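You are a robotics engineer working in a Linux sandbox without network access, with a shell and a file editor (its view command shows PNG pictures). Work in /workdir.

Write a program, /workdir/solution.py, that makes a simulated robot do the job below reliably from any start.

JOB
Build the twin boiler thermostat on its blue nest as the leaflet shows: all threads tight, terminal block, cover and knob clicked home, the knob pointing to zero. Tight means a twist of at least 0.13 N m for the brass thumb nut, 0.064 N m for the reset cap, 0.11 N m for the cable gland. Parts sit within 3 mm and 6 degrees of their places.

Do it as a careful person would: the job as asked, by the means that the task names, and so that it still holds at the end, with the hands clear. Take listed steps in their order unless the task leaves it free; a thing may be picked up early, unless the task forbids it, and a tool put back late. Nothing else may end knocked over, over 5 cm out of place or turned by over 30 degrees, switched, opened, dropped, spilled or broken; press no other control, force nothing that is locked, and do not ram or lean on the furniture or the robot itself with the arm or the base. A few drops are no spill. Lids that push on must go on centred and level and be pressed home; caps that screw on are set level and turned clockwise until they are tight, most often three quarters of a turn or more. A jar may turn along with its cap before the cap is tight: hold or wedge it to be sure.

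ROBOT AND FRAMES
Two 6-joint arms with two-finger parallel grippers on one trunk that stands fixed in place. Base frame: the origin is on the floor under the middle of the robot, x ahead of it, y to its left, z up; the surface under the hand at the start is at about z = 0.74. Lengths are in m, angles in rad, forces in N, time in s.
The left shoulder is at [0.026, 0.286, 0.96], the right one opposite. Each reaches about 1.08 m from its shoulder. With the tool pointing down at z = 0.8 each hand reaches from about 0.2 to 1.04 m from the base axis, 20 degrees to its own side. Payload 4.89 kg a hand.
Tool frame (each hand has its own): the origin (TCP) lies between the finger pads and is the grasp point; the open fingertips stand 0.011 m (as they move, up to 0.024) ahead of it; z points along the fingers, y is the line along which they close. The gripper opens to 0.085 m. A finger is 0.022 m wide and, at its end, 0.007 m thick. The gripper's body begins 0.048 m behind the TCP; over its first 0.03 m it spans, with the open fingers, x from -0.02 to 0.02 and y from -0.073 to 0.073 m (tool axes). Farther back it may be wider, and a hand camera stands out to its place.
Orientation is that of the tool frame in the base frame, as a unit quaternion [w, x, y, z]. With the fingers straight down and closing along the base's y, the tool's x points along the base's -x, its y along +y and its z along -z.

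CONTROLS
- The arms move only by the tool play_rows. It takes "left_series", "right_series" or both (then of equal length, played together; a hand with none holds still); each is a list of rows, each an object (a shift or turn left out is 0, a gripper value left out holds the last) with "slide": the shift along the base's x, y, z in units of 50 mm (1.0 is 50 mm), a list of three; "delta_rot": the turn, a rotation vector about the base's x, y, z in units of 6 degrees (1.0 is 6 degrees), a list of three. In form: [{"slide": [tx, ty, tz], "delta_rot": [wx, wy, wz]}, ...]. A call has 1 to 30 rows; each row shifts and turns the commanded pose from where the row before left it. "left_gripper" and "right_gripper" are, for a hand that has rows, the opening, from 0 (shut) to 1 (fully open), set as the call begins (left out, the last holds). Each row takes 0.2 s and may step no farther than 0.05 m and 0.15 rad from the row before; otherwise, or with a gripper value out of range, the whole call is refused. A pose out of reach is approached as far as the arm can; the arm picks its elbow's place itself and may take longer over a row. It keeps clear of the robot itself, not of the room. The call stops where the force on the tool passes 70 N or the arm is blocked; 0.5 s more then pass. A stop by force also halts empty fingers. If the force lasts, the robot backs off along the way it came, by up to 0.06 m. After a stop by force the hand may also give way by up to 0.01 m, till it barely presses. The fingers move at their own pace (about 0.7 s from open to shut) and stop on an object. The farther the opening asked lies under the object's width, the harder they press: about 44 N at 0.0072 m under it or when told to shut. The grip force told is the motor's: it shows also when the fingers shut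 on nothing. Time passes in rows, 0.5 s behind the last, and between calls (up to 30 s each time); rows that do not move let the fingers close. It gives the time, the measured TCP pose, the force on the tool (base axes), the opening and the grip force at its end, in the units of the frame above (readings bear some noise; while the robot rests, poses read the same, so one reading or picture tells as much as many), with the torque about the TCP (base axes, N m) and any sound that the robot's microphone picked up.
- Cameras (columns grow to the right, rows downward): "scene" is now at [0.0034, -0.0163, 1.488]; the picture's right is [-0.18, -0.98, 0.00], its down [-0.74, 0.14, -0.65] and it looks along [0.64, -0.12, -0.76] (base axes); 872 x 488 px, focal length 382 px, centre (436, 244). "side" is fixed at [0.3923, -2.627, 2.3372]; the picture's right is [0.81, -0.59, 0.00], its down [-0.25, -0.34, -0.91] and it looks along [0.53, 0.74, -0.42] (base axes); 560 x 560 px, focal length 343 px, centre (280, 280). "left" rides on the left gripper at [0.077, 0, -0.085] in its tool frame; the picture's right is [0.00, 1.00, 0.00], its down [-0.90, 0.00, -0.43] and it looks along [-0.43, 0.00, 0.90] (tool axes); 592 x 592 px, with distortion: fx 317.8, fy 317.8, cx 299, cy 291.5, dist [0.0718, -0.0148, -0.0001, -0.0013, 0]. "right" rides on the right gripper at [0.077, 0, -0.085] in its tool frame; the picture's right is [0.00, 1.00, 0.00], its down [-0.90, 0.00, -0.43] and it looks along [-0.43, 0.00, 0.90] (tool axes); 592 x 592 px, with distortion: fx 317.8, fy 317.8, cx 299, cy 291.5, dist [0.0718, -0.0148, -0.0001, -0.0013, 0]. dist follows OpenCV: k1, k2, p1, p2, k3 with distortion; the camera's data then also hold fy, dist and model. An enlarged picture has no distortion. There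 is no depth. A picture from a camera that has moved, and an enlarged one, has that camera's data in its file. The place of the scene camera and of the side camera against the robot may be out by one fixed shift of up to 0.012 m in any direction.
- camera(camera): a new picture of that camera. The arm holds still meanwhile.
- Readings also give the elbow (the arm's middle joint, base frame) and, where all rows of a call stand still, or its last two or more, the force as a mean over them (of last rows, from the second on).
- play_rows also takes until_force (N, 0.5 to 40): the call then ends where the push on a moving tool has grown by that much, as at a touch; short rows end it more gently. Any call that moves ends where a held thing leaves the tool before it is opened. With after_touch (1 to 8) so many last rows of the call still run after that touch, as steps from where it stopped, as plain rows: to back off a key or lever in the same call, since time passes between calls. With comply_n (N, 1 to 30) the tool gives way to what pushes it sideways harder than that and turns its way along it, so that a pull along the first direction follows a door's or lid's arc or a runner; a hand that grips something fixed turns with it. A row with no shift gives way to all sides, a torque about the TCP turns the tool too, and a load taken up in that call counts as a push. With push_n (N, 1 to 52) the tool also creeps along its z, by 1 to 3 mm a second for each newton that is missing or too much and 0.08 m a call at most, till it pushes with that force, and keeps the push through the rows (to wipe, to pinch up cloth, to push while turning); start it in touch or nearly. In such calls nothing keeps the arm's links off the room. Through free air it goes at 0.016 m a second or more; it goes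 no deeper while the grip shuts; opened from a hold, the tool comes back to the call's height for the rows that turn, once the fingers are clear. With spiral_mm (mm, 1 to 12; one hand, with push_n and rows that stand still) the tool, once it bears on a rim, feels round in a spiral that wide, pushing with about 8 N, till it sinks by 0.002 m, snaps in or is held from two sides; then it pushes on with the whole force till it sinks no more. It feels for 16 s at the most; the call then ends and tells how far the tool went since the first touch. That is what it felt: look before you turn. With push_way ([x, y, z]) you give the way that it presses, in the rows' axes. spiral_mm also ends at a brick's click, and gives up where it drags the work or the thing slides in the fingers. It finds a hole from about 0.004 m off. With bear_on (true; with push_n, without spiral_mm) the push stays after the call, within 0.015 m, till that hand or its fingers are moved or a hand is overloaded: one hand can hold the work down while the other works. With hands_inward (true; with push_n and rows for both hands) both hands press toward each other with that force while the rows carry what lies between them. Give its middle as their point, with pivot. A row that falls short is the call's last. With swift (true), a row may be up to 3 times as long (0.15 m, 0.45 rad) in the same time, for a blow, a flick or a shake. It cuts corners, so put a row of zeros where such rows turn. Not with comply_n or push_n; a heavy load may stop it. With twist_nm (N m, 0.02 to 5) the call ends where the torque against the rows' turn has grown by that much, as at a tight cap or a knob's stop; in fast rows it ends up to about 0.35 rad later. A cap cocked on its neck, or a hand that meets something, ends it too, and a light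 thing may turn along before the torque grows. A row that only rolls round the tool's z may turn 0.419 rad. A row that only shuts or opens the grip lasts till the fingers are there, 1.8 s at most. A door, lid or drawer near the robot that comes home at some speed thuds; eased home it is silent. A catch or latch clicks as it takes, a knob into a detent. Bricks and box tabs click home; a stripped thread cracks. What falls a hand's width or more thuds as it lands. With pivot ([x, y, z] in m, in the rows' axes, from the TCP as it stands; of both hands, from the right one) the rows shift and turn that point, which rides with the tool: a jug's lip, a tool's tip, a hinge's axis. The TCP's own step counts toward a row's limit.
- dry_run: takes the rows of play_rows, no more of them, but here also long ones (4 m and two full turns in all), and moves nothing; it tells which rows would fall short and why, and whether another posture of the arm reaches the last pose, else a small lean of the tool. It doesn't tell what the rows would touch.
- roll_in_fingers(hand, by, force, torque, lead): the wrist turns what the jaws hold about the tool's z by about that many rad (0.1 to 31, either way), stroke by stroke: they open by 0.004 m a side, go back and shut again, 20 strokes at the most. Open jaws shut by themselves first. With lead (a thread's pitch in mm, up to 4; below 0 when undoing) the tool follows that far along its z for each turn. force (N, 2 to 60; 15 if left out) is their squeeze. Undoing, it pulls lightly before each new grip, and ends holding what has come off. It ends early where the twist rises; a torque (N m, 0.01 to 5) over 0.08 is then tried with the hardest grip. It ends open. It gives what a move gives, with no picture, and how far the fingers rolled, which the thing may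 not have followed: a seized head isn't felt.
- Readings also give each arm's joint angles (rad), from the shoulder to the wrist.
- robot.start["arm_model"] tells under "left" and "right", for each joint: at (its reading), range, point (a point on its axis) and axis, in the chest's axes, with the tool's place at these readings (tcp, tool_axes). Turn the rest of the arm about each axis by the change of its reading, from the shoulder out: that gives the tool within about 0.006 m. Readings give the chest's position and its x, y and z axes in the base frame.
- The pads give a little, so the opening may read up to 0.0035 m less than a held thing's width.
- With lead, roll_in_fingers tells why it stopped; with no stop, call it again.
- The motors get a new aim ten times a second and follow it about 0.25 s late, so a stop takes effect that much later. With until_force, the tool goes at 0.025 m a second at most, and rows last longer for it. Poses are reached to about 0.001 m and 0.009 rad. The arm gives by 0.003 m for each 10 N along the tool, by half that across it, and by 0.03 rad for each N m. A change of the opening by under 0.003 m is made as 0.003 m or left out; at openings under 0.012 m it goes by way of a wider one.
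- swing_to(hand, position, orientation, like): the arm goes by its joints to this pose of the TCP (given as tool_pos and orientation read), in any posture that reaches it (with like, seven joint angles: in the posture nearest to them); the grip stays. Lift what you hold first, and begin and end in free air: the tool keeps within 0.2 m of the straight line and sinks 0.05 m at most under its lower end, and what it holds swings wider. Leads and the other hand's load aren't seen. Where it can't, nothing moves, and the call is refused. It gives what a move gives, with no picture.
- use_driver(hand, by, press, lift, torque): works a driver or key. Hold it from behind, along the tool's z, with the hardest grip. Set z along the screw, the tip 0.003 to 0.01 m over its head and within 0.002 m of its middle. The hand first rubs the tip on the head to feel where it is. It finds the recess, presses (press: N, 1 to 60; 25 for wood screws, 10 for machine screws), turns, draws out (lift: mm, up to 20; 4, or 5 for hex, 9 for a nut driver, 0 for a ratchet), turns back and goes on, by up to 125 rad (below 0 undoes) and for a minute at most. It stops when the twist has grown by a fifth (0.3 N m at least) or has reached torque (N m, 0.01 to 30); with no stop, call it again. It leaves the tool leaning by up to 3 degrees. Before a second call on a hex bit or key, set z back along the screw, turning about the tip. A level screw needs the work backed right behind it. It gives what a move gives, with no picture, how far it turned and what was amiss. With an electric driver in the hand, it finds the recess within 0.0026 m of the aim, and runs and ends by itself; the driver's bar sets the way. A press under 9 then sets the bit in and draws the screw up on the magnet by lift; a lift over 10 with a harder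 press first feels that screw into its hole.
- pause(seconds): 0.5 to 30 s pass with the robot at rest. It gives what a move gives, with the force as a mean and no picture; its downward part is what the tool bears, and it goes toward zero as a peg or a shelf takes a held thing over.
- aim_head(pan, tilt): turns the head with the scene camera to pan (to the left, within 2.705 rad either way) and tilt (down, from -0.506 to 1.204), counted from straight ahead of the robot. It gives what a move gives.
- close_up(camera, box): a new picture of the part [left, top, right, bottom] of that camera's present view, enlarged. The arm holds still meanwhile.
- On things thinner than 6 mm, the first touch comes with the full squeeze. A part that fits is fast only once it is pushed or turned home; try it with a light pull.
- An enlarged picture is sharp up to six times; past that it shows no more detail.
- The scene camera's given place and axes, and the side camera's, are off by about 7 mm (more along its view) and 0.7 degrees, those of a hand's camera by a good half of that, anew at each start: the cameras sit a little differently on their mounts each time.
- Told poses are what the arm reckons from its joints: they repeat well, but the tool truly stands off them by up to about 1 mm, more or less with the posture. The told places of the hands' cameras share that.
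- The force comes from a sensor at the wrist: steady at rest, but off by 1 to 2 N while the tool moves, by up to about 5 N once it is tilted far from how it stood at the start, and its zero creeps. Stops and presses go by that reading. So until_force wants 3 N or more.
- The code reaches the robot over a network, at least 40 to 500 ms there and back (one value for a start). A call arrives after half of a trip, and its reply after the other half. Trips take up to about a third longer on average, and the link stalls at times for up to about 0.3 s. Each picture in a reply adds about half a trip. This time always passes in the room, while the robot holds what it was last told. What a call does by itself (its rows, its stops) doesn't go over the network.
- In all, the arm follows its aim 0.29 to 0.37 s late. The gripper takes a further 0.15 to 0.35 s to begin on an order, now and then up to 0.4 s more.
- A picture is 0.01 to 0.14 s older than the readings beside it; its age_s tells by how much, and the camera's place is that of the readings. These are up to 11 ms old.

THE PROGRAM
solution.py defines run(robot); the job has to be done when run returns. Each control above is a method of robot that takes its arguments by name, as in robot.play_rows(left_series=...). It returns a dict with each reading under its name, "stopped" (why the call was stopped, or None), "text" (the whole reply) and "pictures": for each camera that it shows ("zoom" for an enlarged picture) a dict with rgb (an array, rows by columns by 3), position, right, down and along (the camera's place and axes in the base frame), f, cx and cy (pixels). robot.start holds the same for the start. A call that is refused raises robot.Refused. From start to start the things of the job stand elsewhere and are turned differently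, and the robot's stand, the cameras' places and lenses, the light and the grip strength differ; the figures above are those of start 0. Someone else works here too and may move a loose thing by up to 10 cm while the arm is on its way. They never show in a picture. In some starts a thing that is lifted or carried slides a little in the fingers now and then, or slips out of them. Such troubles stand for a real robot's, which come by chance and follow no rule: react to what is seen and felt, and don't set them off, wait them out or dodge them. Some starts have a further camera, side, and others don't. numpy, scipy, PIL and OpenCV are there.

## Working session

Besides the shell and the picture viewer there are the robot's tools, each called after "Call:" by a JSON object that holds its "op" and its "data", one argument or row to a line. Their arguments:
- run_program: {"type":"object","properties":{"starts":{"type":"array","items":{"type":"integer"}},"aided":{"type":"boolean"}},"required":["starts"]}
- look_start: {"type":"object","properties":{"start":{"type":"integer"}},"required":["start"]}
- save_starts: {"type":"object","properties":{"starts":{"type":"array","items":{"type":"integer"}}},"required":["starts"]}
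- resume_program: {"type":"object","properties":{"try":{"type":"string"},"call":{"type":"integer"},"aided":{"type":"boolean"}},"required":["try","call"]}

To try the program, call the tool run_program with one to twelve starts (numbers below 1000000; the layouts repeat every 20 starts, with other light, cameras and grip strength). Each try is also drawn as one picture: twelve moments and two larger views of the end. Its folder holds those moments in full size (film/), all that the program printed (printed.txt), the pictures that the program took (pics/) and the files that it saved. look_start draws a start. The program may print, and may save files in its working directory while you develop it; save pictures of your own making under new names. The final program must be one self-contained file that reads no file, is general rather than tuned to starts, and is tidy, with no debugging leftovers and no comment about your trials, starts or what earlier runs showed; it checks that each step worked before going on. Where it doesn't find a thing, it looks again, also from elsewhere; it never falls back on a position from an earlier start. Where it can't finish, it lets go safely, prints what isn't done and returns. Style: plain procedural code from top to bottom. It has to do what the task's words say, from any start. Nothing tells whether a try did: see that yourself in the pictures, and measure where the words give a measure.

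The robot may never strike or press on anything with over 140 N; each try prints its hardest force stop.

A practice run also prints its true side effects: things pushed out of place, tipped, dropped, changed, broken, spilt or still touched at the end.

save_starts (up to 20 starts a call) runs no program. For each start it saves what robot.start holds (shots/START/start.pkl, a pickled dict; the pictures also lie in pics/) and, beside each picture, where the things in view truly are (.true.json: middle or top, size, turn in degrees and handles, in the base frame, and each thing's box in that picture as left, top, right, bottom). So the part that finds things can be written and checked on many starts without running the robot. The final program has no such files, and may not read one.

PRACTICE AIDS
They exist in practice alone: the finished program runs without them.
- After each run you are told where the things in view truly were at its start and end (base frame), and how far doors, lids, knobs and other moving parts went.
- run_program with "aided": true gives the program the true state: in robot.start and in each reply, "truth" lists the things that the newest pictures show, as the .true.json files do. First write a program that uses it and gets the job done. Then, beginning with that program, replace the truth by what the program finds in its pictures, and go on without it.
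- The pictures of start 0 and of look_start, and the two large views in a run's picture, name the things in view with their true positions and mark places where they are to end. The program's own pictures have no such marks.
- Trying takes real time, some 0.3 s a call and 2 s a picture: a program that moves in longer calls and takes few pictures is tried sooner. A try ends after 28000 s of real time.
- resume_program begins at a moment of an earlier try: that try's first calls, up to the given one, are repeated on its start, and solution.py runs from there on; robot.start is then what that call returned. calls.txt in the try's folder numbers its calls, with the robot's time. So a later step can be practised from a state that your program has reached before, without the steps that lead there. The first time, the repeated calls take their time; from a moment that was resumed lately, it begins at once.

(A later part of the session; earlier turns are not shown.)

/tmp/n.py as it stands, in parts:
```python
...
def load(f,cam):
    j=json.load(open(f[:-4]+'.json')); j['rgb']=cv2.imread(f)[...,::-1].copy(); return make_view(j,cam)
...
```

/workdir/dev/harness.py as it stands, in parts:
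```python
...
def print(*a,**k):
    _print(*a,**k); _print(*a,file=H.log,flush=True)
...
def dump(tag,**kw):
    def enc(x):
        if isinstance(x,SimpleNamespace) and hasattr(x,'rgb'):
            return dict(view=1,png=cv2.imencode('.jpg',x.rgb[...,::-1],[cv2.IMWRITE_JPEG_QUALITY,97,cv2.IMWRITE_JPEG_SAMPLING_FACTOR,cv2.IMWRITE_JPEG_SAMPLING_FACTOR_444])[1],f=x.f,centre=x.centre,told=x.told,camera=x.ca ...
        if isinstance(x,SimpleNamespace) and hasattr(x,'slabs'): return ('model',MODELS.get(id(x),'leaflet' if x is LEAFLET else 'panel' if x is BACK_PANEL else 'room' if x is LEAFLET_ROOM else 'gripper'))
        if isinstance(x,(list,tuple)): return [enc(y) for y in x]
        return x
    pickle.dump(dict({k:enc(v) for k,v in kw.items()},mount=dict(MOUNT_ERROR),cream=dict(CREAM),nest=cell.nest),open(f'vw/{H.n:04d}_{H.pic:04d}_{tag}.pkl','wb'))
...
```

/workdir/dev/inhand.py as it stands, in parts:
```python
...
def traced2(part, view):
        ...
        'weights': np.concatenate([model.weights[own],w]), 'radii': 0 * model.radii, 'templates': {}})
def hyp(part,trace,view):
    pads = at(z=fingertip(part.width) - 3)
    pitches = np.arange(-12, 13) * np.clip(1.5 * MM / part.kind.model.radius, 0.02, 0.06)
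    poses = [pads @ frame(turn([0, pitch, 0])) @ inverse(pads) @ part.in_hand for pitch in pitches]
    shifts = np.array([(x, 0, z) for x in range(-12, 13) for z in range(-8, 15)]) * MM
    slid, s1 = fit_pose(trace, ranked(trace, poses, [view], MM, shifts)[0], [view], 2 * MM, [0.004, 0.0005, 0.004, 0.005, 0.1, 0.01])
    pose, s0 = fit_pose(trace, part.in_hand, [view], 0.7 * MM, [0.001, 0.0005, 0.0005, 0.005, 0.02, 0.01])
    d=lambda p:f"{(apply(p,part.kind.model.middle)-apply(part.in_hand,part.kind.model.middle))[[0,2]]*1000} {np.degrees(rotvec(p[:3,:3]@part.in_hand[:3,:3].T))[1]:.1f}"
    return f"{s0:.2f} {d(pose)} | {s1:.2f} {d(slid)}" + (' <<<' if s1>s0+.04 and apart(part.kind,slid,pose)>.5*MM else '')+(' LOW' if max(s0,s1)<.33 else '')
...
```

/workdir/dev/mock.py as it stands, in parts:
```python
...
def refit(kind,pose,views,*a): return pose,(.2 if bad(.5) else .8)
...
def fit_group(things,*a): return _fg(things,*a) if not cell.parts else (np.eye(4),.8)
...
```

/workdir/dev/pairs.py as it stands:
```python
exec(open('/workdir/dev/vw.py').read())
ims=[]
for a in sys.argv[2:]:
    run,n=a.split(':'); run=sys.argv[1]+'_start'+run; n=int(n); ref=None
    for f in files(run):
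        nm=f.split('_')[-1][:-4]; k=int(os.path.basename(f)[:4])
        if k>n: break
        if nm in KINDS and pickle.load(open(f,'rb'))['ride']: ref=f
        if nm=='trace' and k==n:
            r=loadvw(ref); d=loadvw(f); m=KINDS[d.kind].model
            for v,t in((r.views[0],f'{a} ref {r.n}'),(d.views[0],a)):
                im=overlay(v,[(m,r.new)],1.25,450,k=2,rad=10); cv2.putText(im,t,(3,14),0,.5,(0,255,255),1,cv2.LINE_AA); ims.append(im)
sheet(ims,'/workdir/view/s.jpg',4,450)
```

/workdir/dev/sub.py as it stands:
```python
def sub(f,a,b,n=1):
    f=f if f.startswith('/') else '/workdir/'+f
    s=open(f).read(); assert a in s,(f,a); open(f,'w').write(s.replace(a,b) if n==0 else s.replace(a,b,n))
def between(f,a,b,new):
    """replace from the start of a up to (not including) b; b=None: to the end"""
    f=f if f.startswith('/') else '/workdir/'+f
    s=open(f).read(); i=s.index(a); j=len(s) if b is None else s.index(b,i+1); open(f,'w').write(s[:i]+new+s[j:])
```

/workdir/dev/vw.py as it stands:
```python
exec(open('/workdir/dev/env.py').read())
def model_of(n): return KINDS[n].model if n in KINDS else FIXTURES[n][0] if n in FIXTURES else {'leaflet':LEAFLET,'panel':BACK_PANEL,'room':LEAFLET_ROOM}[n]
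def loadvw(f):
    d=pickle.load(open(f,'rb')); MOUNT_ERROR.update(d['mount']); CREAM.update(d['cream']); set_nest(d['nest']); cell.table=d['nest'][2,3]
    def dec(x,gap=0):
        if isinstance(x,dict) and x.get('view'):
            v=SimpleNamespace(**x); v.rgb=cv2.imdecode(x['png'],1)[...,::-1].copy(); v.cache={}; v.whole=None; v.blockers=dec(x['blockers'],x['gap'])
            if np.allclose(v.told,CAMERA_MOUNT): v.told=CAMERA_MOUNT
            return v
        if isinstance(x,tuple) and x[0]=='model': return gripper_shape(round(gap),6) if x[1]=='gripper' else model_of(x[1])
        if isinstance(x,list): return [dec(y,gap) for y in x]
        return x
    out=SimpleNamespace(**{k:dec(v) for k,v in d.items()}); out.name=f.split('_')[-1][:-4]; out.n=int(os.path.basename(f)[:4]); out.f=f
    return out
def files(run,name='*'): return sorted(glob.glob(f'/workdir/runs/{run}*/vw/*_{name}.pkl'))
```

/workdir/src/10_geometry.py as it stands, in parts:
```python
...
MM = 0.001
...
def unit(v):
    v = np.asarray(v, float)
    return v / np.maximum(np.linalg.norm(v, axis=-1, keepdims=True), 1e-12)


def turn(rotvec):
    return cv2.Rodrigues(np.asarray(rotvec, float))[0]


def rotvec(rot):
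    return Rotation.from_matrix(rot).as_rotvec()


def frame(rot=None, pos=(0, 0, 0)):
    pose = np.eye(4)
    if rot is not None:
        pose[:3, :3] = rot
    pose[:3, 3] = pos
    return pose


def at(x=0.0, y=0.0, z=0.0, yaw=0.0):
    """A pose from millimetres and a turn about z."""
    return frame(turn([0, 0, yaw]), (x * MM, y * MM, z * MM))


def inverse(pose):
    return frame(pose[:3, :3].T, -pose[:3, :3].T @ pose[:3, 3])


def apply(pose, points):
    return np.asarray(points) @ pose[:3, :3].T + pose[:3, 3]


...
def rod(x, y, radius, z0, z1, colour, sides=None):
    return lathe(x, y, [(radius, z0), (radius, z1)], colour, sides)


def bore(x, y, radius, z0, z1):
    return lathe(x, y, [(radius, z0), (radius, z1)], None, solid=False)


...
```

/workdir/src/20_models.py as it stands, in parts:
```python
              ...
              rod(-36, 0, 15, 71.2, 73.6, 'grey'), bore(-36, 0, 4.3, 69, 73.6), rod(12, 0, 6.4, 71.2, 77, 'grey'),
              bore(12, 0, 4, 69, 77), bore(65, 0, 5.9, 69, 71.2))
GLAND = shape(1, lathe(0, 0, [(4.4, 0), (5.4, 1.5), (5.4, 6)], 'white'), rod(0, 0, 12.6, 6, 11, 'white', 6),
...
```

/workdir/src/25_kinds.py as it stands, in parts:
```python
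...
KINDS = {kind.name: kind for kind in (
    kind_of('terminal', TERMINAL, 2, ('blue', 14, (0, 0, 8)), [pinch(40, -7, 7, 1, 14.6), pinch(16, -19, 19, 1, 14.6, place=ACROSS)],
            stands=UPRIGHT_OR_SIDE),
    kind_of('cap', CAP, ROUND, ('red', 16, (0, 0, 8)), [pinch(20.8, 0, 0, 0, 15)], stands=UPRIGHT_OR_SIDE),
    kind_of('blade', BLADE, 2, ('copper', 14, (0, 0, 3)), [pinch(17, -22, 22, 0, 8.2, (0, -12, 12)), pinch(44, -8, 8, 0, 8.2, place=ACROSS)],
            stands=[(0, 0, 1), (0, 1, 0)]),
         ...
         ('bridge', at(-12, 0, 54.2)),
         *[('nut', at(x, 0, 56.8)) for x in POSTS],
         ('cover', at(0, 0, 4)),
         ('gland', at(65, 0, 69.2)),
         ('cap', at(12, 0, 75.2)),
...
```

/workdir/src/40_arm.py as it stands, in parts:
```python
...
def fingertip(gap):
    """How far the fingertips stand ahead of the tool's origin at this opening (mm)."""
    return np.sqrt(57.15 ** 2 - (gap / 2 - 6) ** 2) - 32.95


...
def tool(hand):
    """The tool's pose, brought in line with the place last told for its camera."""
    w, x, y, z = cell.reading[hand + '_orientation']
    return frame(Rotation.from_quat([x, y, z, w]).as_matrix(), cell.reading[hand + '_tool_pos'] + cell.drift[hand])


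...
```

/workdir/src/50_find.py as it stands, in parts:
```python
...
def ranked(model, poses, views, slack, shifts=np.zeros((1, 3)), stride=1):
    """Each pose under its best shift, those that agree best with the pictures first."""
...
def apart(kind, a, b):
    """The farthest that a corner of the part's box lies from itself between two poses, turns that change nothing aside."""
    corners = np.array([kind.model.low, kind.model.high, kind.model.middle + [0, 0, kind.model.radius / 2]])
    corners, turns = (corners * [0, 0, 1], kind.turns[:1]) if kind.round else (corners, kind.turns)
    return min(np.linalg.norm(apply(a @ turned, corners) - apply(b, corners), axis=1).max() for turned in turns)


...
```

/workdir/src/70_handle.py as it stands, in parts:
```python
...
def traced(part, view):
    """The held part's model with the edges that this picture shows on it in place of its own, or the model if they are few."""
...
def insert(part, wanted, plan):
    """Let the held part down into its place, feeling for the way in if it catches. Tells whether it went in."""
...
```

View /workdir/view/s.jpg

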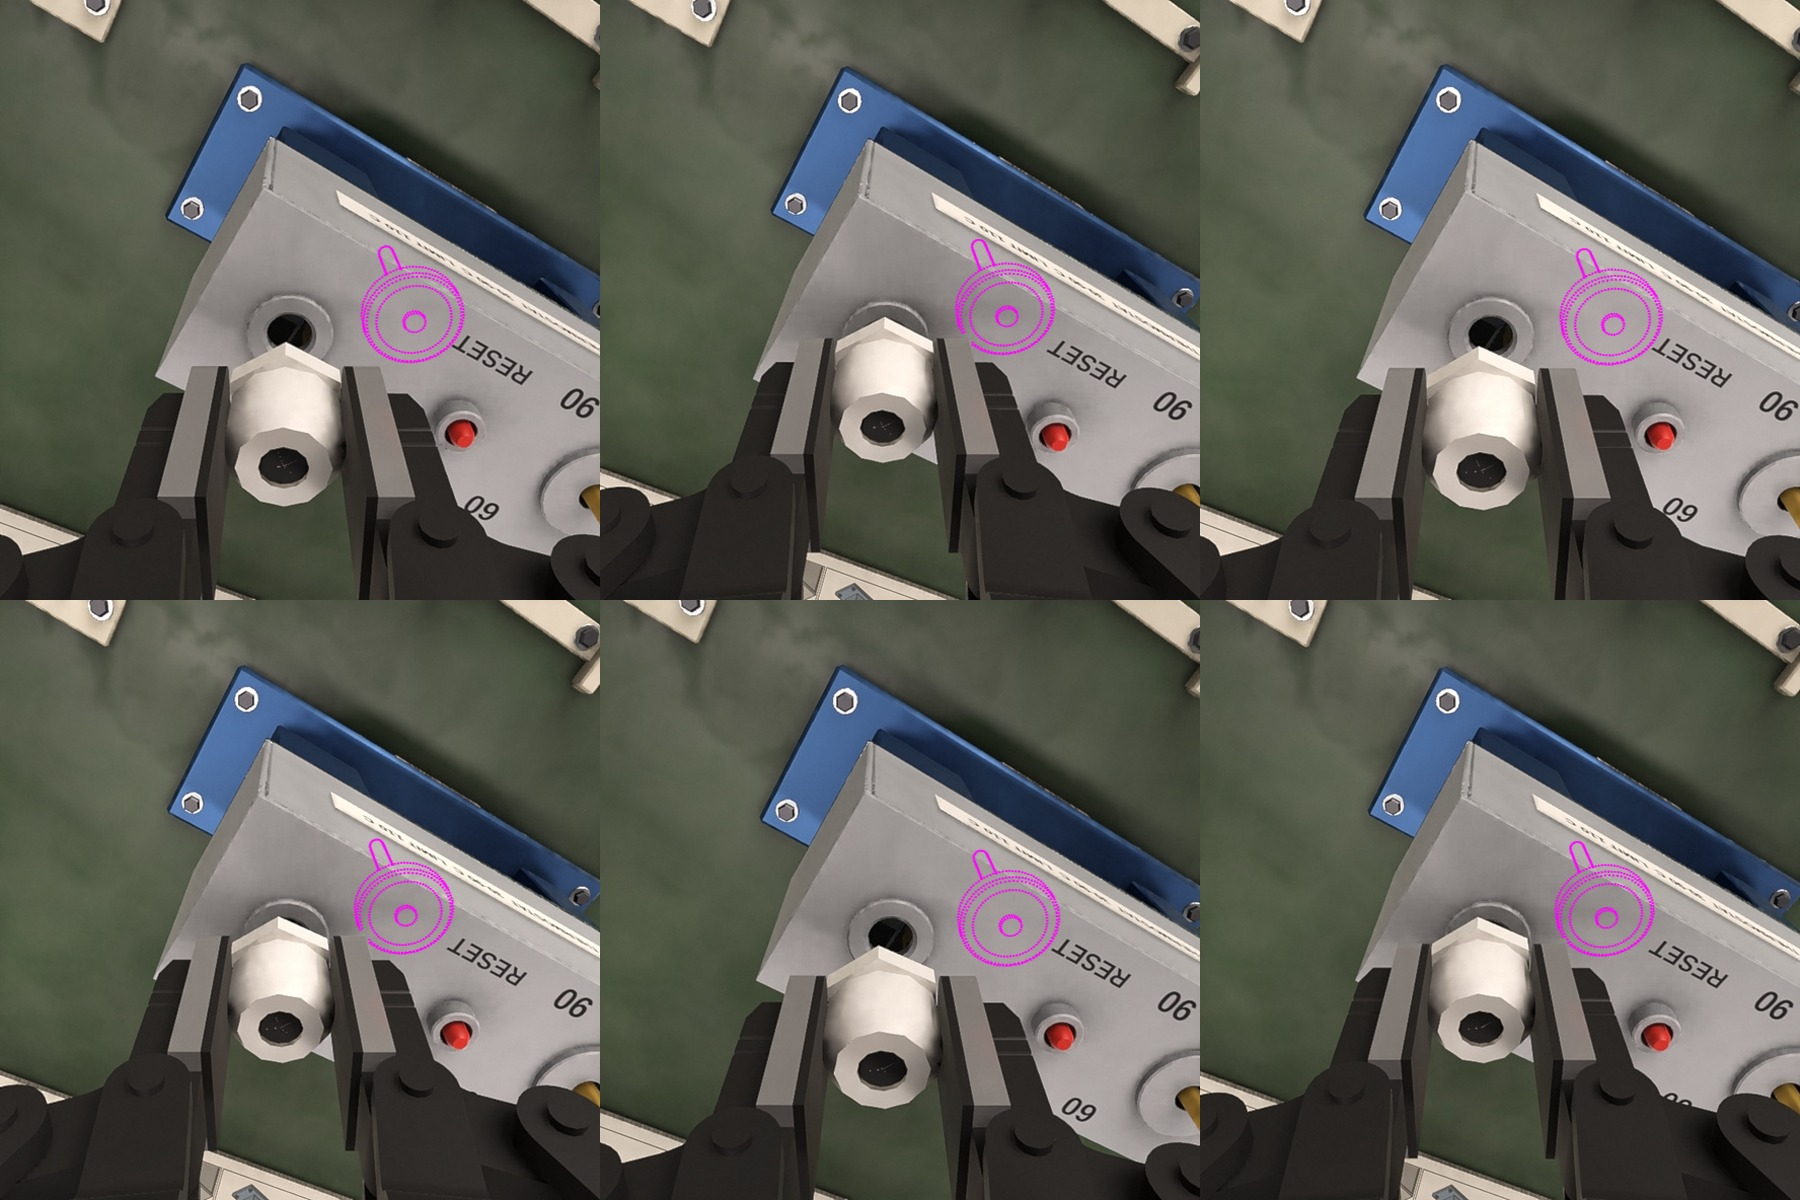

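```bash
cd /workdir; export OMP_NUM_THREADS=1 OPENBLAS_NUM_THREADS=1; python3 - <<'E'
import sys; sys.path.insert(0,'dev')
from sub import *
sub('src/20_models.py',"bore(12, 0, 4, 69, 77), bore(65, 0, 5.9, 69, 71.2))","bore(12, 0, 4, 69, 77), rod(65, 0, 10.8, 71.2, 73.3, 'grey'), bore(65, 0, 5.9, 69, 73.3))")
sub('src/25_kinds.py',"at(65, 0, 69.2)","at(65, 0, 71.3)")
sub('src/25_kinds.py',"at(x, 0, 56.8)","at(x, 0, 57.8)")
between('dev/inhand.py',"def hyp(",None,'''def measure(part,trace,view,down,start):
    pads = at(z=fingertip(part.width) - 3); model=part.kind.model
    side=np.cross([0,1,0],down)
    arm=np.linalg.norm(apply(start,model.corners)-pads[:3,3],axis=1).max()
    pitches=np.sinh(np.arange(-14,15)/8)*8*np.clip(1.0*MM/arm,.012,.04)
    poses=[frame(turn([0,pitch,0]),pads[:3,3]+(a*down+b*side)*MM)@inverse(pads)@start for pitch in pitches for a in np.arange(-4,7.1,1) for b in (-2,-1,0,1,2)]
    tried=[start]
    for p in ranked(trace,poses,[view],.7*MM)[:60]:
        if len(tried)<4 and all(apart(part.kind,p,q)>1.5*MM for q in tried): tried.append(p)
    fits=[]
    for p in tried:
        m,s=fit_group([(trace,p)],pads,[view],(.7 if p is start else 1.4)*MM,[.0007,.0004,.0007,.01,.03,.01]); q=m@p
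        sh=(q@inverse(start)@pads-pads)[:3,3]/MM
        fits.append((s-.04*(p is not start)-.004*np.linalg.norm(sh)-.01*abs(sh@side),s,q,sh))
    b=max(fits,key=lambda f:f[0])
    return b[2],b[1],fits[0][1],b[3]
def desc(part,q,start):
    pads = at(z=fingertip(part.width) - 3); sh=(q@inverse(start)@pads-pads)[:3,3]/MM
    return f"({sh[0]:4.1f},{sh[2]:4.1f},{np.degrees(rotvec(q[:3,:3]@start[:3,:3].T))[1]:5.1f})"
if __name__=='__main__':
  np.set_printoptions(precision=1); rng=np.random.default_rng(0); out=[]
  for run in sys.argv[2:]:
    ref=None
    for f in files(run):
        nm=f.split('_')[-1][:-4]
        if nm not in KINDS and nm!='trace': continue
        d=pickle.load(open(f,'rb'))
        if nm in KINDS and not d['ride']: continue
        d=loadvw(f)
        if nm in KINDS: ref=d; part=None; continue
        first=part is None
        if part is None:
            part=SimpleNamespace(kind=KINDS[d.kind],in_hand=ref.new,width=d.width)
            if d.kind=='sensor': part.in_hand=refit(part.kind,part.in_hand,ref.views,1.4*MM,[0.0005, 0.002, 0.0002, 0.01, 0.01, 0.05])[0]
            T={'m':part.kind.model,'t':traced(part,ref.views[0]),'c':traced2(part,ref.views[0])}
        v=d.views[0]; down=unit(-(ref.views[0].tool[2,:3]+v.tool[2,:3])*[1,0,1]); s=f"{run[-2:]} {d.n:4d} {d.kind:8s}"; row=dict(run=run,n=d.n,kind=d.kind)
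        pads = at(z=fingertip(part.width) - 3)
        fake=inverse(frame(turn([0,rng.normal()*.08,0]),pads[:3,3]+down*rng.uniform(1,4)*MM)@inverse(pads))@part.in_hand
        for k,t in T.items():
            q,s1,s0,sh=measure(part,t,v,down,part.in_hand); s+=f" | {k} {s0:.2f} {s1:.2f} {desc(part,q,part.in_hand)}"; row[k]=(apart(part.kind,q,part.in_hand)/MM,s0,s1)
            if first: row[k+'f']=apart(part.kind,measure(part,t,v,down,fake)[0],part.in_hand)/MM
        row['s']=s; out.append(row)
  pickle.dump(out,open(sys.argv[1],'wb'))
''')
E
cat > /tmp/r.py <<'E'
import pickle,numpy as np,collections
R=pickle.load(open('/tmp/a.pkl','rb'))+pickle.load(open('/tmp/b.pkl','rb'))
K=[k for k in 'mtc' if k in R[0]]
for r in R:
    if max(r[k][0] for k in K)>1.2 or min(r[k][2] for k in K)<.35: print(r['s'])
for kind in sorted({r['kind'] for r in R}):
    Q=[r for r in R if r['kind']==kind and min(r[k][0] for k in K)<1]
    print(kind,len(Q),*[f"| {k} null {np.percentile([r[k][0] for r in Q],[50,90,100]).round(1)} fake {np.percentile([r[k+'f'] for r in Q if k+'f' in r],[50,90,100]).round(1)} s{min(r[k][2] for r in Q):.2f}" for k in K])
E
time (python3 dev/inhand.py /tmp/a.pkl 014_start40 014_start41 014_start43 014_start54 & python3 dev/inhand.py /tmp/b.pkl 014_start50 014_start52 014_start55; wait); python3 /tmp/r.py | head -120
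```

```text
40  104 sensor   | m 0.49 0.71 (-0.0, 1.0, -3.9) | t 0.45 0.67 (-0.1, 1.2, -3.6) | c 0.49 0.71 ( 0.6, 0.1, -3.6)
40  108 sensor   | m 0.49 0.72 ( 0.2, 0.7, -3.8) | t 0.45 0.67 (-0.1, 1.2, -3.5) | c 0.49 0.71 ( 0.2, 0.7, -3.8)
40  221 sensor   | m 0.33 0.72 ( 1.0, 1.9, -1.2) | t 0.35 0.59 ( 0.5, 2.8, -1.3) | c 0.33 0.72 ( 0.6, 2.9, -0.9)
40  225 sensor   | m 0.35 0.73 ( 0.5, 2.7, -1.1) | t 0.35 0.60 ( 0.5, 2.8, -1.3) | c 0.35 0.73 ( 0.5, 2.8, -1.1)
40  232 sensor   | m 0.32 0.74 ( 0.4, 1.8, -5.4) | t 0.27 0.55 ( 0.2, 1.8, -6.0) | c 0.32 0.74 ( 0.4, 1.6, -5.6)
40  238 sensor   | m 0.26 0.67 (-1.1, 4.8, -4.3) | t 0.31 0.65 ( 0.1, 2.0, -5.8) | c 0.26 0.68 (-0.7, 4.2, -4.4)
40  241 sensor   | m 0.25 0.65 (-0.6, 3.5, -5.2) | t 0.31 0.62 ( 0.1, 2.0, -5.9) | c 0.25 0.64 (-0.6, 3.9, -4.7)
40  332 sensor   | m 0.64 0.71 (-0.2,-0.4, -2.3) | t 0.66 0.66 (-0.2,-0.1, -1.8) | c 0.64 0.71 (-0.2,-0.4, -2.3)
40  338 sensor   | m 0.64 0.70 (-0.2,-0.4, -2.2) | t 0.64 0.64 (-0.2,-0.1, -1.7) | c 0.64 0.70 (-0.1,-0.4, -2.2)
41   83 chassis  | m 0.36 0.71 (-0.1, 3.2, -3.2) | t 0.32 0.54 ( 0.1, 3.4, -3.3) | c 0.36 0.72 (-0.1, 3.2, -3.2)
41   86 chassis  | m 0.36 0.74 (-0.1, 3.3, -3.2) | t 0.32 0.50 ( 0.1, 3.3, -3.3) | c 0.36 0.74 (-0.1, 3.3, -3.2)
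43  104 sensor   | m 0.69 0.69 ( 0.2,-0.4, -0.4) | t 0.61 0.61 (-0.0, 0.1, -0.0) | c 0.69 0.75 ( 0.6,-1.4, -1.3)
43  642 cover    | m 0.50 0.50 (-0.2,-0.3,  0.2) | t 0.32 0.32 (-0.0,-0.3,  0.0) | c 0.38 0.38 (-0.2,-0.3,  0.1)
43  645 cover    | m 0.47 0.47 (-0.1,-0.2,  0.1) | t 0.31 0.31 ( 0.1,-0.0, -0.0) | c 0.36 0.36 (-0.1,-0.1,  0.1)
43  664 cover    | m 0.45 0.53 ( 1.8,-2.3,  0.2) | t 0.61 0.61 (-0.2, 0.1, -0.0) | c 0.50 0.50 (-0.0,-0.1, -0.0)
43  791 gland    | m 0.52 0.71 (-1.2, 2.0,  6.0) | t 0.47 0.57 (-1.0, 1.8,  6.7) | c 0.49 0.63 (-1.1, 1.8,  5.9)
43  795 gland    | m 0.56 0.74 (-0.9, 1.3,  5.3) | t 0.49 0.62 (-0.6, 0.9,  5.0) | c 0.51 0.66 (-0.7, 1.1,  5.1)
43  930 gland    | m 0.28 0.67 (-1.1,-2.8,  1.5) | t 0.26 0.52 (-0.9,-3.1,  1.6) | c 0.27 0.59 (-1.1,-3.1,  0.8)
43  934 gland    | m 0.33 0.68 (-1.1,-2.8,  1.7) | t 0.29 0.51 (-0.8,-3.1,  1.9) | c 0.32 0.59 (-1.1,-2.9,  1.6)
43 1058 gland    | m 0.27 0.55 (-0.9,-0.9,  4.9) | t 0.24 0.52 ( 0.2,-3.1,  2.8) | c 0.25 0.52 ( 0.1,-3.0,  2.8)
43 1062 gland    | m 0.29 0.57 (-0.9,-0.9,  4.9) | t 0.24 0.53 ( 0.2,-3.0,  2.8) | c 0.26 0.54 ( 0.1,-2.9,  2.8)
50   84 chassis  | m 0.38 0.64 (-0.1, 4.2,  4.7) | t 0.33 0.48 ( 0.0, 4.3,  4.6) | c 0.38 0.61 ( 0.0, 4.2,  4.6)
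50   87 chassis  | m 0.40 0.68 ( 0.0, 4.4,  4.6) | t 0.31 0.48 ( 0.1, 4.2,  4.7) | c 0.40 0.66 ( 0.1, 4.2,  4.6)
50  241 sensor   | m 0.41 0.73 (-0.5, 1.4, -3.5) | t 0.39 0.63 (-0.5, 1.1, -3.6) | c 0.41 0.72 (-1.2, 2.4, -3.9)
50  245 sensor   | m 0.41 0.72 (-0.6, 1.4, -3.6) | t 0.37 0.62 (-0.5, 1.2, -3.6) | c 0.41 0.72 (-1.1, 2.3, -3.7)
50  252 sensor   | m 0.31 0.73 (-1.3, 0.7,-14.3) | t 0.27 0.57 (-0.9,-0.1,-14.3) | c 0.31 0.71 (-1.3, 1.2,-13.0)
50  256 sensor   | m 0.31 0.70 (-1.4, 0.9,-14.4) | t 0.29 0.52 ( 0.1,-1.5,-13.5) | c 0.31 0.66 (-2.3, 3.0,-13.7)
50  380 deck     | m 0.26 0.80 (-0.0, 2.5,  0.2) | t 0.22 0.73 ( 0.1, 2.3,  0.3) | c 0.24 0.75 ( 0.0, 2.4,  0.3)
50  383 deck     | m 0.25 0.81 ( 0.1, 2.2,  0.7) | t 0.22 0.73 ( 0.6, 1.7,  0.8) | c 0.24 0.78 (-0.0, 2.4,  0.4)
50  386 deck     | m 0.26 0.82 (-0.0, 2.5,  0.3) | t 0.24 0.74 ( 0.1, 2.3,  0.4) | c 0.25 0.78 (-0.2, 2.6,  0.3)
50  736 cover    | m 0.38 0.43 ( 1.0, 0.0, -0.7) | t 0.58 0.58 ( 0.0, 0.0,  0.0) | c 0.44 0.44 ( 0.0, 0.1,  0.0)
50  739 cover    | m 0.37 0.44 ( 1.0, 0.0, -0.7) | t 0.59 0.59 ( 0.0, 0.0,  0.0) | c 0.44 0.44 ( 0.0, 0.1,  0.0)
52  270 pin      | m 0.61 0.61 (-0.1, 0.1, -0.2) | t 0.48 0.56 (-1.1,-3.0, 45.5) | c 0.56 0.56 (-0.1, 0.1, -0.2)
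52  274 pin      | m 0.63 0.63 (-0.1, 0.1, -0.2) | t 0.48 0.57 (-2.2,-2.2, 51.2) | c 0.57 0.57 (-0.1, 0.2, -0.2)
52  544 cover    | m 0.48 0.48 (-0.2, 0.3,  0.1) | t 0.60 0.66 (-0.9,-2.8,  0.9) | c 0.67 0.67 (-0.1,-0.1,  0.0)
52  547 cover    | m 0.48 0.48 (-0.3, 0.4,  0.3) | t 0.55 0.62 (-0.7,-2.0,  0.8) | c 0.64 0.64 (-0.2, 0.0,  0.1)
52  566 cover    | m 0.40 0.48 ( 1.5,-1.8,  0.3) | t 0.59 0.59 ( 0.1,-0.0,  0.0) | c 0.47 0.47 (-0.0, 0.1,  0.0)
52  683 gland    | m 0.18 0.31 (-0.2, 5.6,-49.9) | t 0.23 0.23 ( 0.2,-0.0,  0.7) | c 0.23 0.32 (-1.3, 4.8,-38.5)
52  738 gland    | m 0.20 0.20 (-0.1,-0.0, -0.0) | t 0.21 0.21 (-0.0,-0.1, -0.3) | c 0.20 0.20 (-0.0,-0.1, -0.1)
52  769 gland    | m 0.17 0.17 (-0.1, 0.0,  0.3) | t 0.19 0.19 ( 0.0,-0.0,  0.0) | c 0.18 0.18 (-0.0, 0.0,  0.2)
52  795 gland    | m 0.26 0.26 (-0.1,-0.0,  0.1) | t 0.24 0.24 ( 0.0,-0.0,  0.0) | c 0.24 0.24 ( 0.0,-0.0,  0.1)
52  801 gland    | m 0.18 0.18 (-0.2,-0.0,  1.0) | t 0.21 0.21 (-0.1,-0.0,  0.7) | c 0.19 0.19 (-0.1,-0.0,  0.8)
55  649 gland    | m 0.71 0.78 (-1.2, 1.1,  1.1) | t 0.57 0.64 (-0.9, 0.6,  1.2) | c 0.63 0.68 (-0.7, 0.2,  0.3)
55  653 gland    | m 0.73 0.80 (-1.2, 1.0,  1.1) | t 0.60 0.66 (-0.8, 0.5,  1.2) | c 0.66 0.72 (-0.7, 0.2,  0.3)
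55  661 gland    | m 0.56 0.70 (-1.9, 1.9,  1.5) | t 0.51 0.65 (-0.7,-0.1,  0.3) | c 0.53 0.65 (-0.9, 0.2,  0.3)
55  665 gland    | m 0.59 0.75 (-1.4, 1.2,  1.5) | t 0.54 0.68 (-1.0, 0.5,  1.3) | c 0.55 0.69 (-1.2, 0.9,  1.6)
55  864 cap      | m 0.72 0.78 (-1.2, 2.0,  2.8) | t 0.70 0.70 (-0.1, 0.0, -0.1) | c 0.70 0.70 (-0.2, 0.2,  0.1)
bezel 4 | m null [0.1 0.2 0.2] fake [0.2 0.2 0.2] s0.73 | t null [0.  0.1 0.1] fake [0.4 0.8 0.8] s0.68 | c null [0.1 0.2 0.2] fake [0.2 0.2 0.2] s0.73
blade 18 | m null [0.3 0.4 0.5] fake [1.6 3.6 3.7] s0.67 | t null [0.1 0.2 0.4] fake [1.4 2.  2.2] s0.70 | c null [0.3 0.4 0.5] fake [2.9 4.  4.1] s0.67
bridge 10 | m null [0.3 0.6 0.8] fake [0.4 1.  1.3] s0.70 | t null [0.3 0.5 0.9] fake [0.7 5.6 8.6] s0.46 | c null [0.3 0.5 0.6] fake [0.4 0.6 0.8] s0.69
cap 4 | m null [0.8 2.  2.5] fake [2.9 3.  3. ] s0.72 | t null [0.1 0.1 0.1] fake [0.4 0.5 0.5] s0.69 | c null [0.3 0.4 0.4] fake [0.5 0.5 0.5] s0.70
chassis 14 | m null [0.3 0.7 0.9] fake [0.5 0.7 0.9] s0.64 | t null [0.2 0.7 0.9] fake [0.2 1.1 1.4] s0.46 | c null [0.3 0.7 0.9] fake [0.4 0.7 0.9] s0.64
cover 28 | m null [0.5 2.2 3.1] fake [1.3 3.  3.3] s0.38 | t null [0.3 0.5 3.6] fake [0.4 1.3 3.3] s0.31 | c null [0.2 0.4 0.6] fake [0.3 1.8 4.5] s0.36
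deck 24 | m null [0.2 0.3 0.5] fake [0.2 0.5 0.9] s0.74 | t null [0.1 0.1 0.2] fake [0.1 0.2 0.2] s0.65 | c null [0.1 0.2 0.3] fake [0.1 0.2 0.3] s0.70
gland 71 | m null [ 0.6  1.  16.1] fake [1.1 1.9 2.3] s0.17 | t null [0.1 0.4 1.3] fake [0.4 1.  3.5] s0.19 | c null [ 0.2  0.6 11.7] fake [0.3 1.  1.1] s0.18
knob 6 | m null [0.5 0.6 0.6] fake [0.7 0.9 1. ] s0.62 | t null [0.1 0.1 0.1] fake [0.4 0.4 0.5] s0.68 | c null [0.2 0.3 0.3] fake [0.4 0.6 0.6] s0.66
nut 18 | m null [0.5 0.6 0.6] fake [0.7 2.1 3. ] s0.70 | t null [0.1 0.1 0.1] fake [0.2 0.3 0.3] s0.70 | c null [0.5 0.6 0.6] fake [1.8 3.1 3.5] s0.70
pin 24 | m null [0.2 0.3 0.4] fake [1.4 1.8 2.1] s0.54 | t null [ 0.1  0.2 15.5] fake [ 0.2  1.7 11.4] s0.56 | c null [0.2 0.3 0.4] fake [0.3 1.6 1.6] s0.54
sensor 65 | m null [0.4 0.9 1.2] fake [0.9 2.9 3.6] s0.63 | t null [0.1 0.2 0.4] fake [0.7 2.7 4.9] s0.54 | c null [0.4 1.  1.8] fake [1.  1.9 3.4] s0.63
spring 20 | m null [0.2 0.3 0.4] fake [4.6 5.9 6. ] s0.46 | t null [0.  0.1 0.1] fake [2.4 4.7 4.7] s0.62 | c null [0.1 0.1 0.2] fake [3.7 5.1 6.1] s0.58
terminal 10 | m null [0.1 0.3 0.4] fake [0.6 1.1 1.2] s0.78 | t null [0.1 0.3 0.3] fake [0.3 0.6 0.6] s0.72 | c null [0.1 0.1 0.1] fake [0.3 0.7 0.8] s0.73
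real	1m54.741s
user	3m4.344s
sys	0m2.409s
```

```bash
cd /workdir; export OMP_NUM_THREADS=1 OPENBLAS_NUM_THREADS=1; python3 dev/pairs.py 014 52:683 52:738 52:769 52:795 52:270 52:544; sed -n '/^  \[5[6-9][0-9] /,$p' runs/014_start52/printed.txt | cut -c1-170 | head -70
```

```text
  [579 t1226 r1687] cover [211. 150.  39.] up[-0. -0.  1.] right w58 z51.0 0>0 way1.0 to SEAT 0s
      insert cover True h[1.32] off[-0.08 -0.02] calls1
  [601 t1271 r1752] gland [  3. 100.  11.] up[ 0.5  -0.87 -0.01] right w23 z20.5 15>14 way1.0 to [210. 150.  13.] up[ 1.    0.   -0.02] 2s
  [628 t1326 r1794] gland [207. 150.  12.] up[ 0.5  -0.87 -0.02] right w23 z11.1 46>45 way1.0 to gland ring 2s
  [649 t1364 r1825] gland [ 324. -125.   19.] up[ 0.02 -0.02  1.  ] right w23 z11.3 1>0 way1.0 to SEAT 0s
      insert gland False h[5.92, 6.12] off[ 0.24 -0.11] calls2
      insert gland False h[6.47, 6.37] off[1.95 1.27] calls2
    [680 t1434 r1965] PUT FAILED gland held
    [680 t1434 r1965] SET ASIDE gland gap22.4
      in hand gland slide 17.02 scores [0.5  0.26] d[ 5.73 -0.09  3.55] r[-0.01 50.24 -0.01] n584 gap22.4
    [684 t1443 r2004] PUT FAILED gland held
    [686 t1448 r2009] LOOK FOR gland [340. 140.  43.] tumbled
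      search gland 1s e0.59 c0.92 [338. 128.  29.] up[ 0.78 -0.63 -0.  ]
      search gland anyhow 1s e0.59 c0.92 [338. 128.  29.] up[ 0.78 -0.63 -0.  ]
    [694 t1466 r2025] -> [338. 128.  29.] up[ 0.78 -0.63 -0.  ]
  [694 t1466 r2028] gland [338. 128.  29.] up[ 0.78 -0.63 -0.  ] right w23 z12.5 45>45 way1.0 to [340. 140.  15.] up[0. 0. 1.] 2s
    [706 t1494 r2070] PUT FAILED gland held
    [706 t1494 r2070] SET ASIDE gland gap22.8
    [708 t1498 r2086] PUT FAILED gland held
    [712 t1510 r2098] LOOK FOR gland [459. 210.  12.] tumbled
      search gland 1s e0.71 c0.96 [459. 227.  12.] up[ 0.97  0.24 -0.03]
      search gland anyhow 1s e0.71 c0.96 [459. 227.  12.] up[ 0.97  0.24 -0.03]
    [720 t1526 r2113] -> [459. 227.  12.] up[ 0.97  0.24 -0.03]
  [720 t1526 r2115] gland [459. 227.  12.] up[ 0.97  0.24 -0.03] right w23 z17.2 32>60 way1.0 to gland ring 2s
    [720 t1526 r2115] TAKE FAILED gland replan
  [720 t1526 r2117] gland [459. 227.  12.] up[ 0.97  0.24 -0.03] right w23 z17.2 32>60 way1.0 to gland ring 2s
    [720 t1526 r2117] TAKE FAILED gland replan
  [720 t1526 r2119] gland [459. 227.  12.] up[ 0.97  0.24 -0.03] right w23 z19.1 2>1 way1.0 to [340. 140.  13.] up[ 1.    0.   -0.02] 2s
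    [732 t1558 r2146] PUT FAILED gland held
    [732 t1558 r2146] SET ASIDE gland gap22.4
      in hand gland slide None scores [0.19 0.21] d[0. 0. 0.] r[-0. -0. -0.] n566 gap22.4
    [738 t1567 r2159] PUT FAILED gland held
    [742 t1578 r2169] LOOK FOR gland [459. 194.  10.] tumbled
      search gland 2s e0.72 c0.96 [460. 194.  12.] up[ 0.97  0.26 -0.03]
      search gland anyhow 1s e0.72 c0.96 [460. 194.  12.] up[ 0.97  0.26 -0.03]
    [750 t1597 r2186] -> [460. 194.  12.] up[ 0.97  0.26 -0.03]
  [750 t1597 r2188] gland [460. 194.  12.] up[ 0.97  0.26 -0.03] right w23 z11.1 47>45 way1.0 to [340. 140.  15.] up[0. 0. 1.] 2s
    [750 t1597 r2188] TAKE FAILED gland replan
  [750 t1597 r2190] gland [460. 194.  12.] up[ 0.97  0.26 -0.03] right w23 z11.1 47>45 way1.0 to [340. 140.  15.] up[0. 0. 1.] 2s
    [750 t1597 r2190] TAKE FAILED gland replan
  [750 t1597 r2193] gland [460. 194.  12.] up[ 0.97  0.26 -0.03] right w23 z19.1 2>1 way1.0 to [340. 140.  13.] up[ 1.    0.   -0.02] 2s
    [763 t1632 r2222] PUT FAILED gland held
    [763 t1632 r2222] SET ASIDE gland gap22.8
      in hand gland slide None scores [0.2  0.19] d[0. 0. 0.] r[-0.  0. -0.] n552 gap22.8
    [769 t1641 r2236] PUT FAILED gland held
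    [773 t1655 r2249] LOOK FOR gland [459. 196.  10.] tumbled
      search gland 1s e0.69 c0.96 [459. 197.  11.] up[ 0.96  0.26 -0.02]
      search gland anyhow 1s e0.68 c0.96 [459. 197.  11.] up[ 0.96  0.26 -0.02]
    [781 t1675 r2267] -> [459. 197.  11.] up[ 0.96  0.26 -0.02]
  [781 t1675 r2269] gland [459. 197.  11.] up[ 0.96  0.26 -0.02] right w23 z11.1 46>45 way1.0 to [340. 140.  15.] up[0. 0. 1.] 2s
    [781 t1675 r2269] TAKE FAILED gland replan
  [781 t1675 r2271] gland [459. 197.  11.] up[ 0.96  0.26 -0.02] right w23 z11.1 46>45 way1.0 to [340. 140.  15.] up[0. 0. 1.] 2s
    [781 t1675 r2271] TAKE FAILED gland replan
  [781 t1675 r2273] gland [459. 197.  11.] up[ 0.96  0.26 -0.02] right w23 z19.2 1>1 way1.0 to [340. 140.  13.] up[ 1.    0.   -0.02] 2s
      in hand gland slide None scores [0.24 0.24] d[0. 0. 0.] r[-0. -0.  0.] n582 gap22.8
    [795 t1707 r2303] PUT FAILED gland held
    [795 t1707 r2303] SET ASIDE gland gap22.8
      in hand gland slide None scores [0.21 0.2 ] d[0. 0. 0.] r[-0. -0.  0.] n582 gap22.8
    [801 t1718 r2326] PUT FAILED gland held
    [805 t1729 r2337] LOOK FOR gland [460. 196.  10.] tumbled
      search gland 1s e0.71 c0.96 [460. 196.  12.] up[ 0.96  0.27 -0.03]
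      search gland anyhow 1s e0.71 c0.95 [460. 196.  12.] up[ 0.97  0.26 -0.03]
    [813 t1746 r2353] -> [460. 196.  12.] up[ 0.96  0.27 -0.03]
ABORT time guard
[813 t1746 r2353] end rss 249
```

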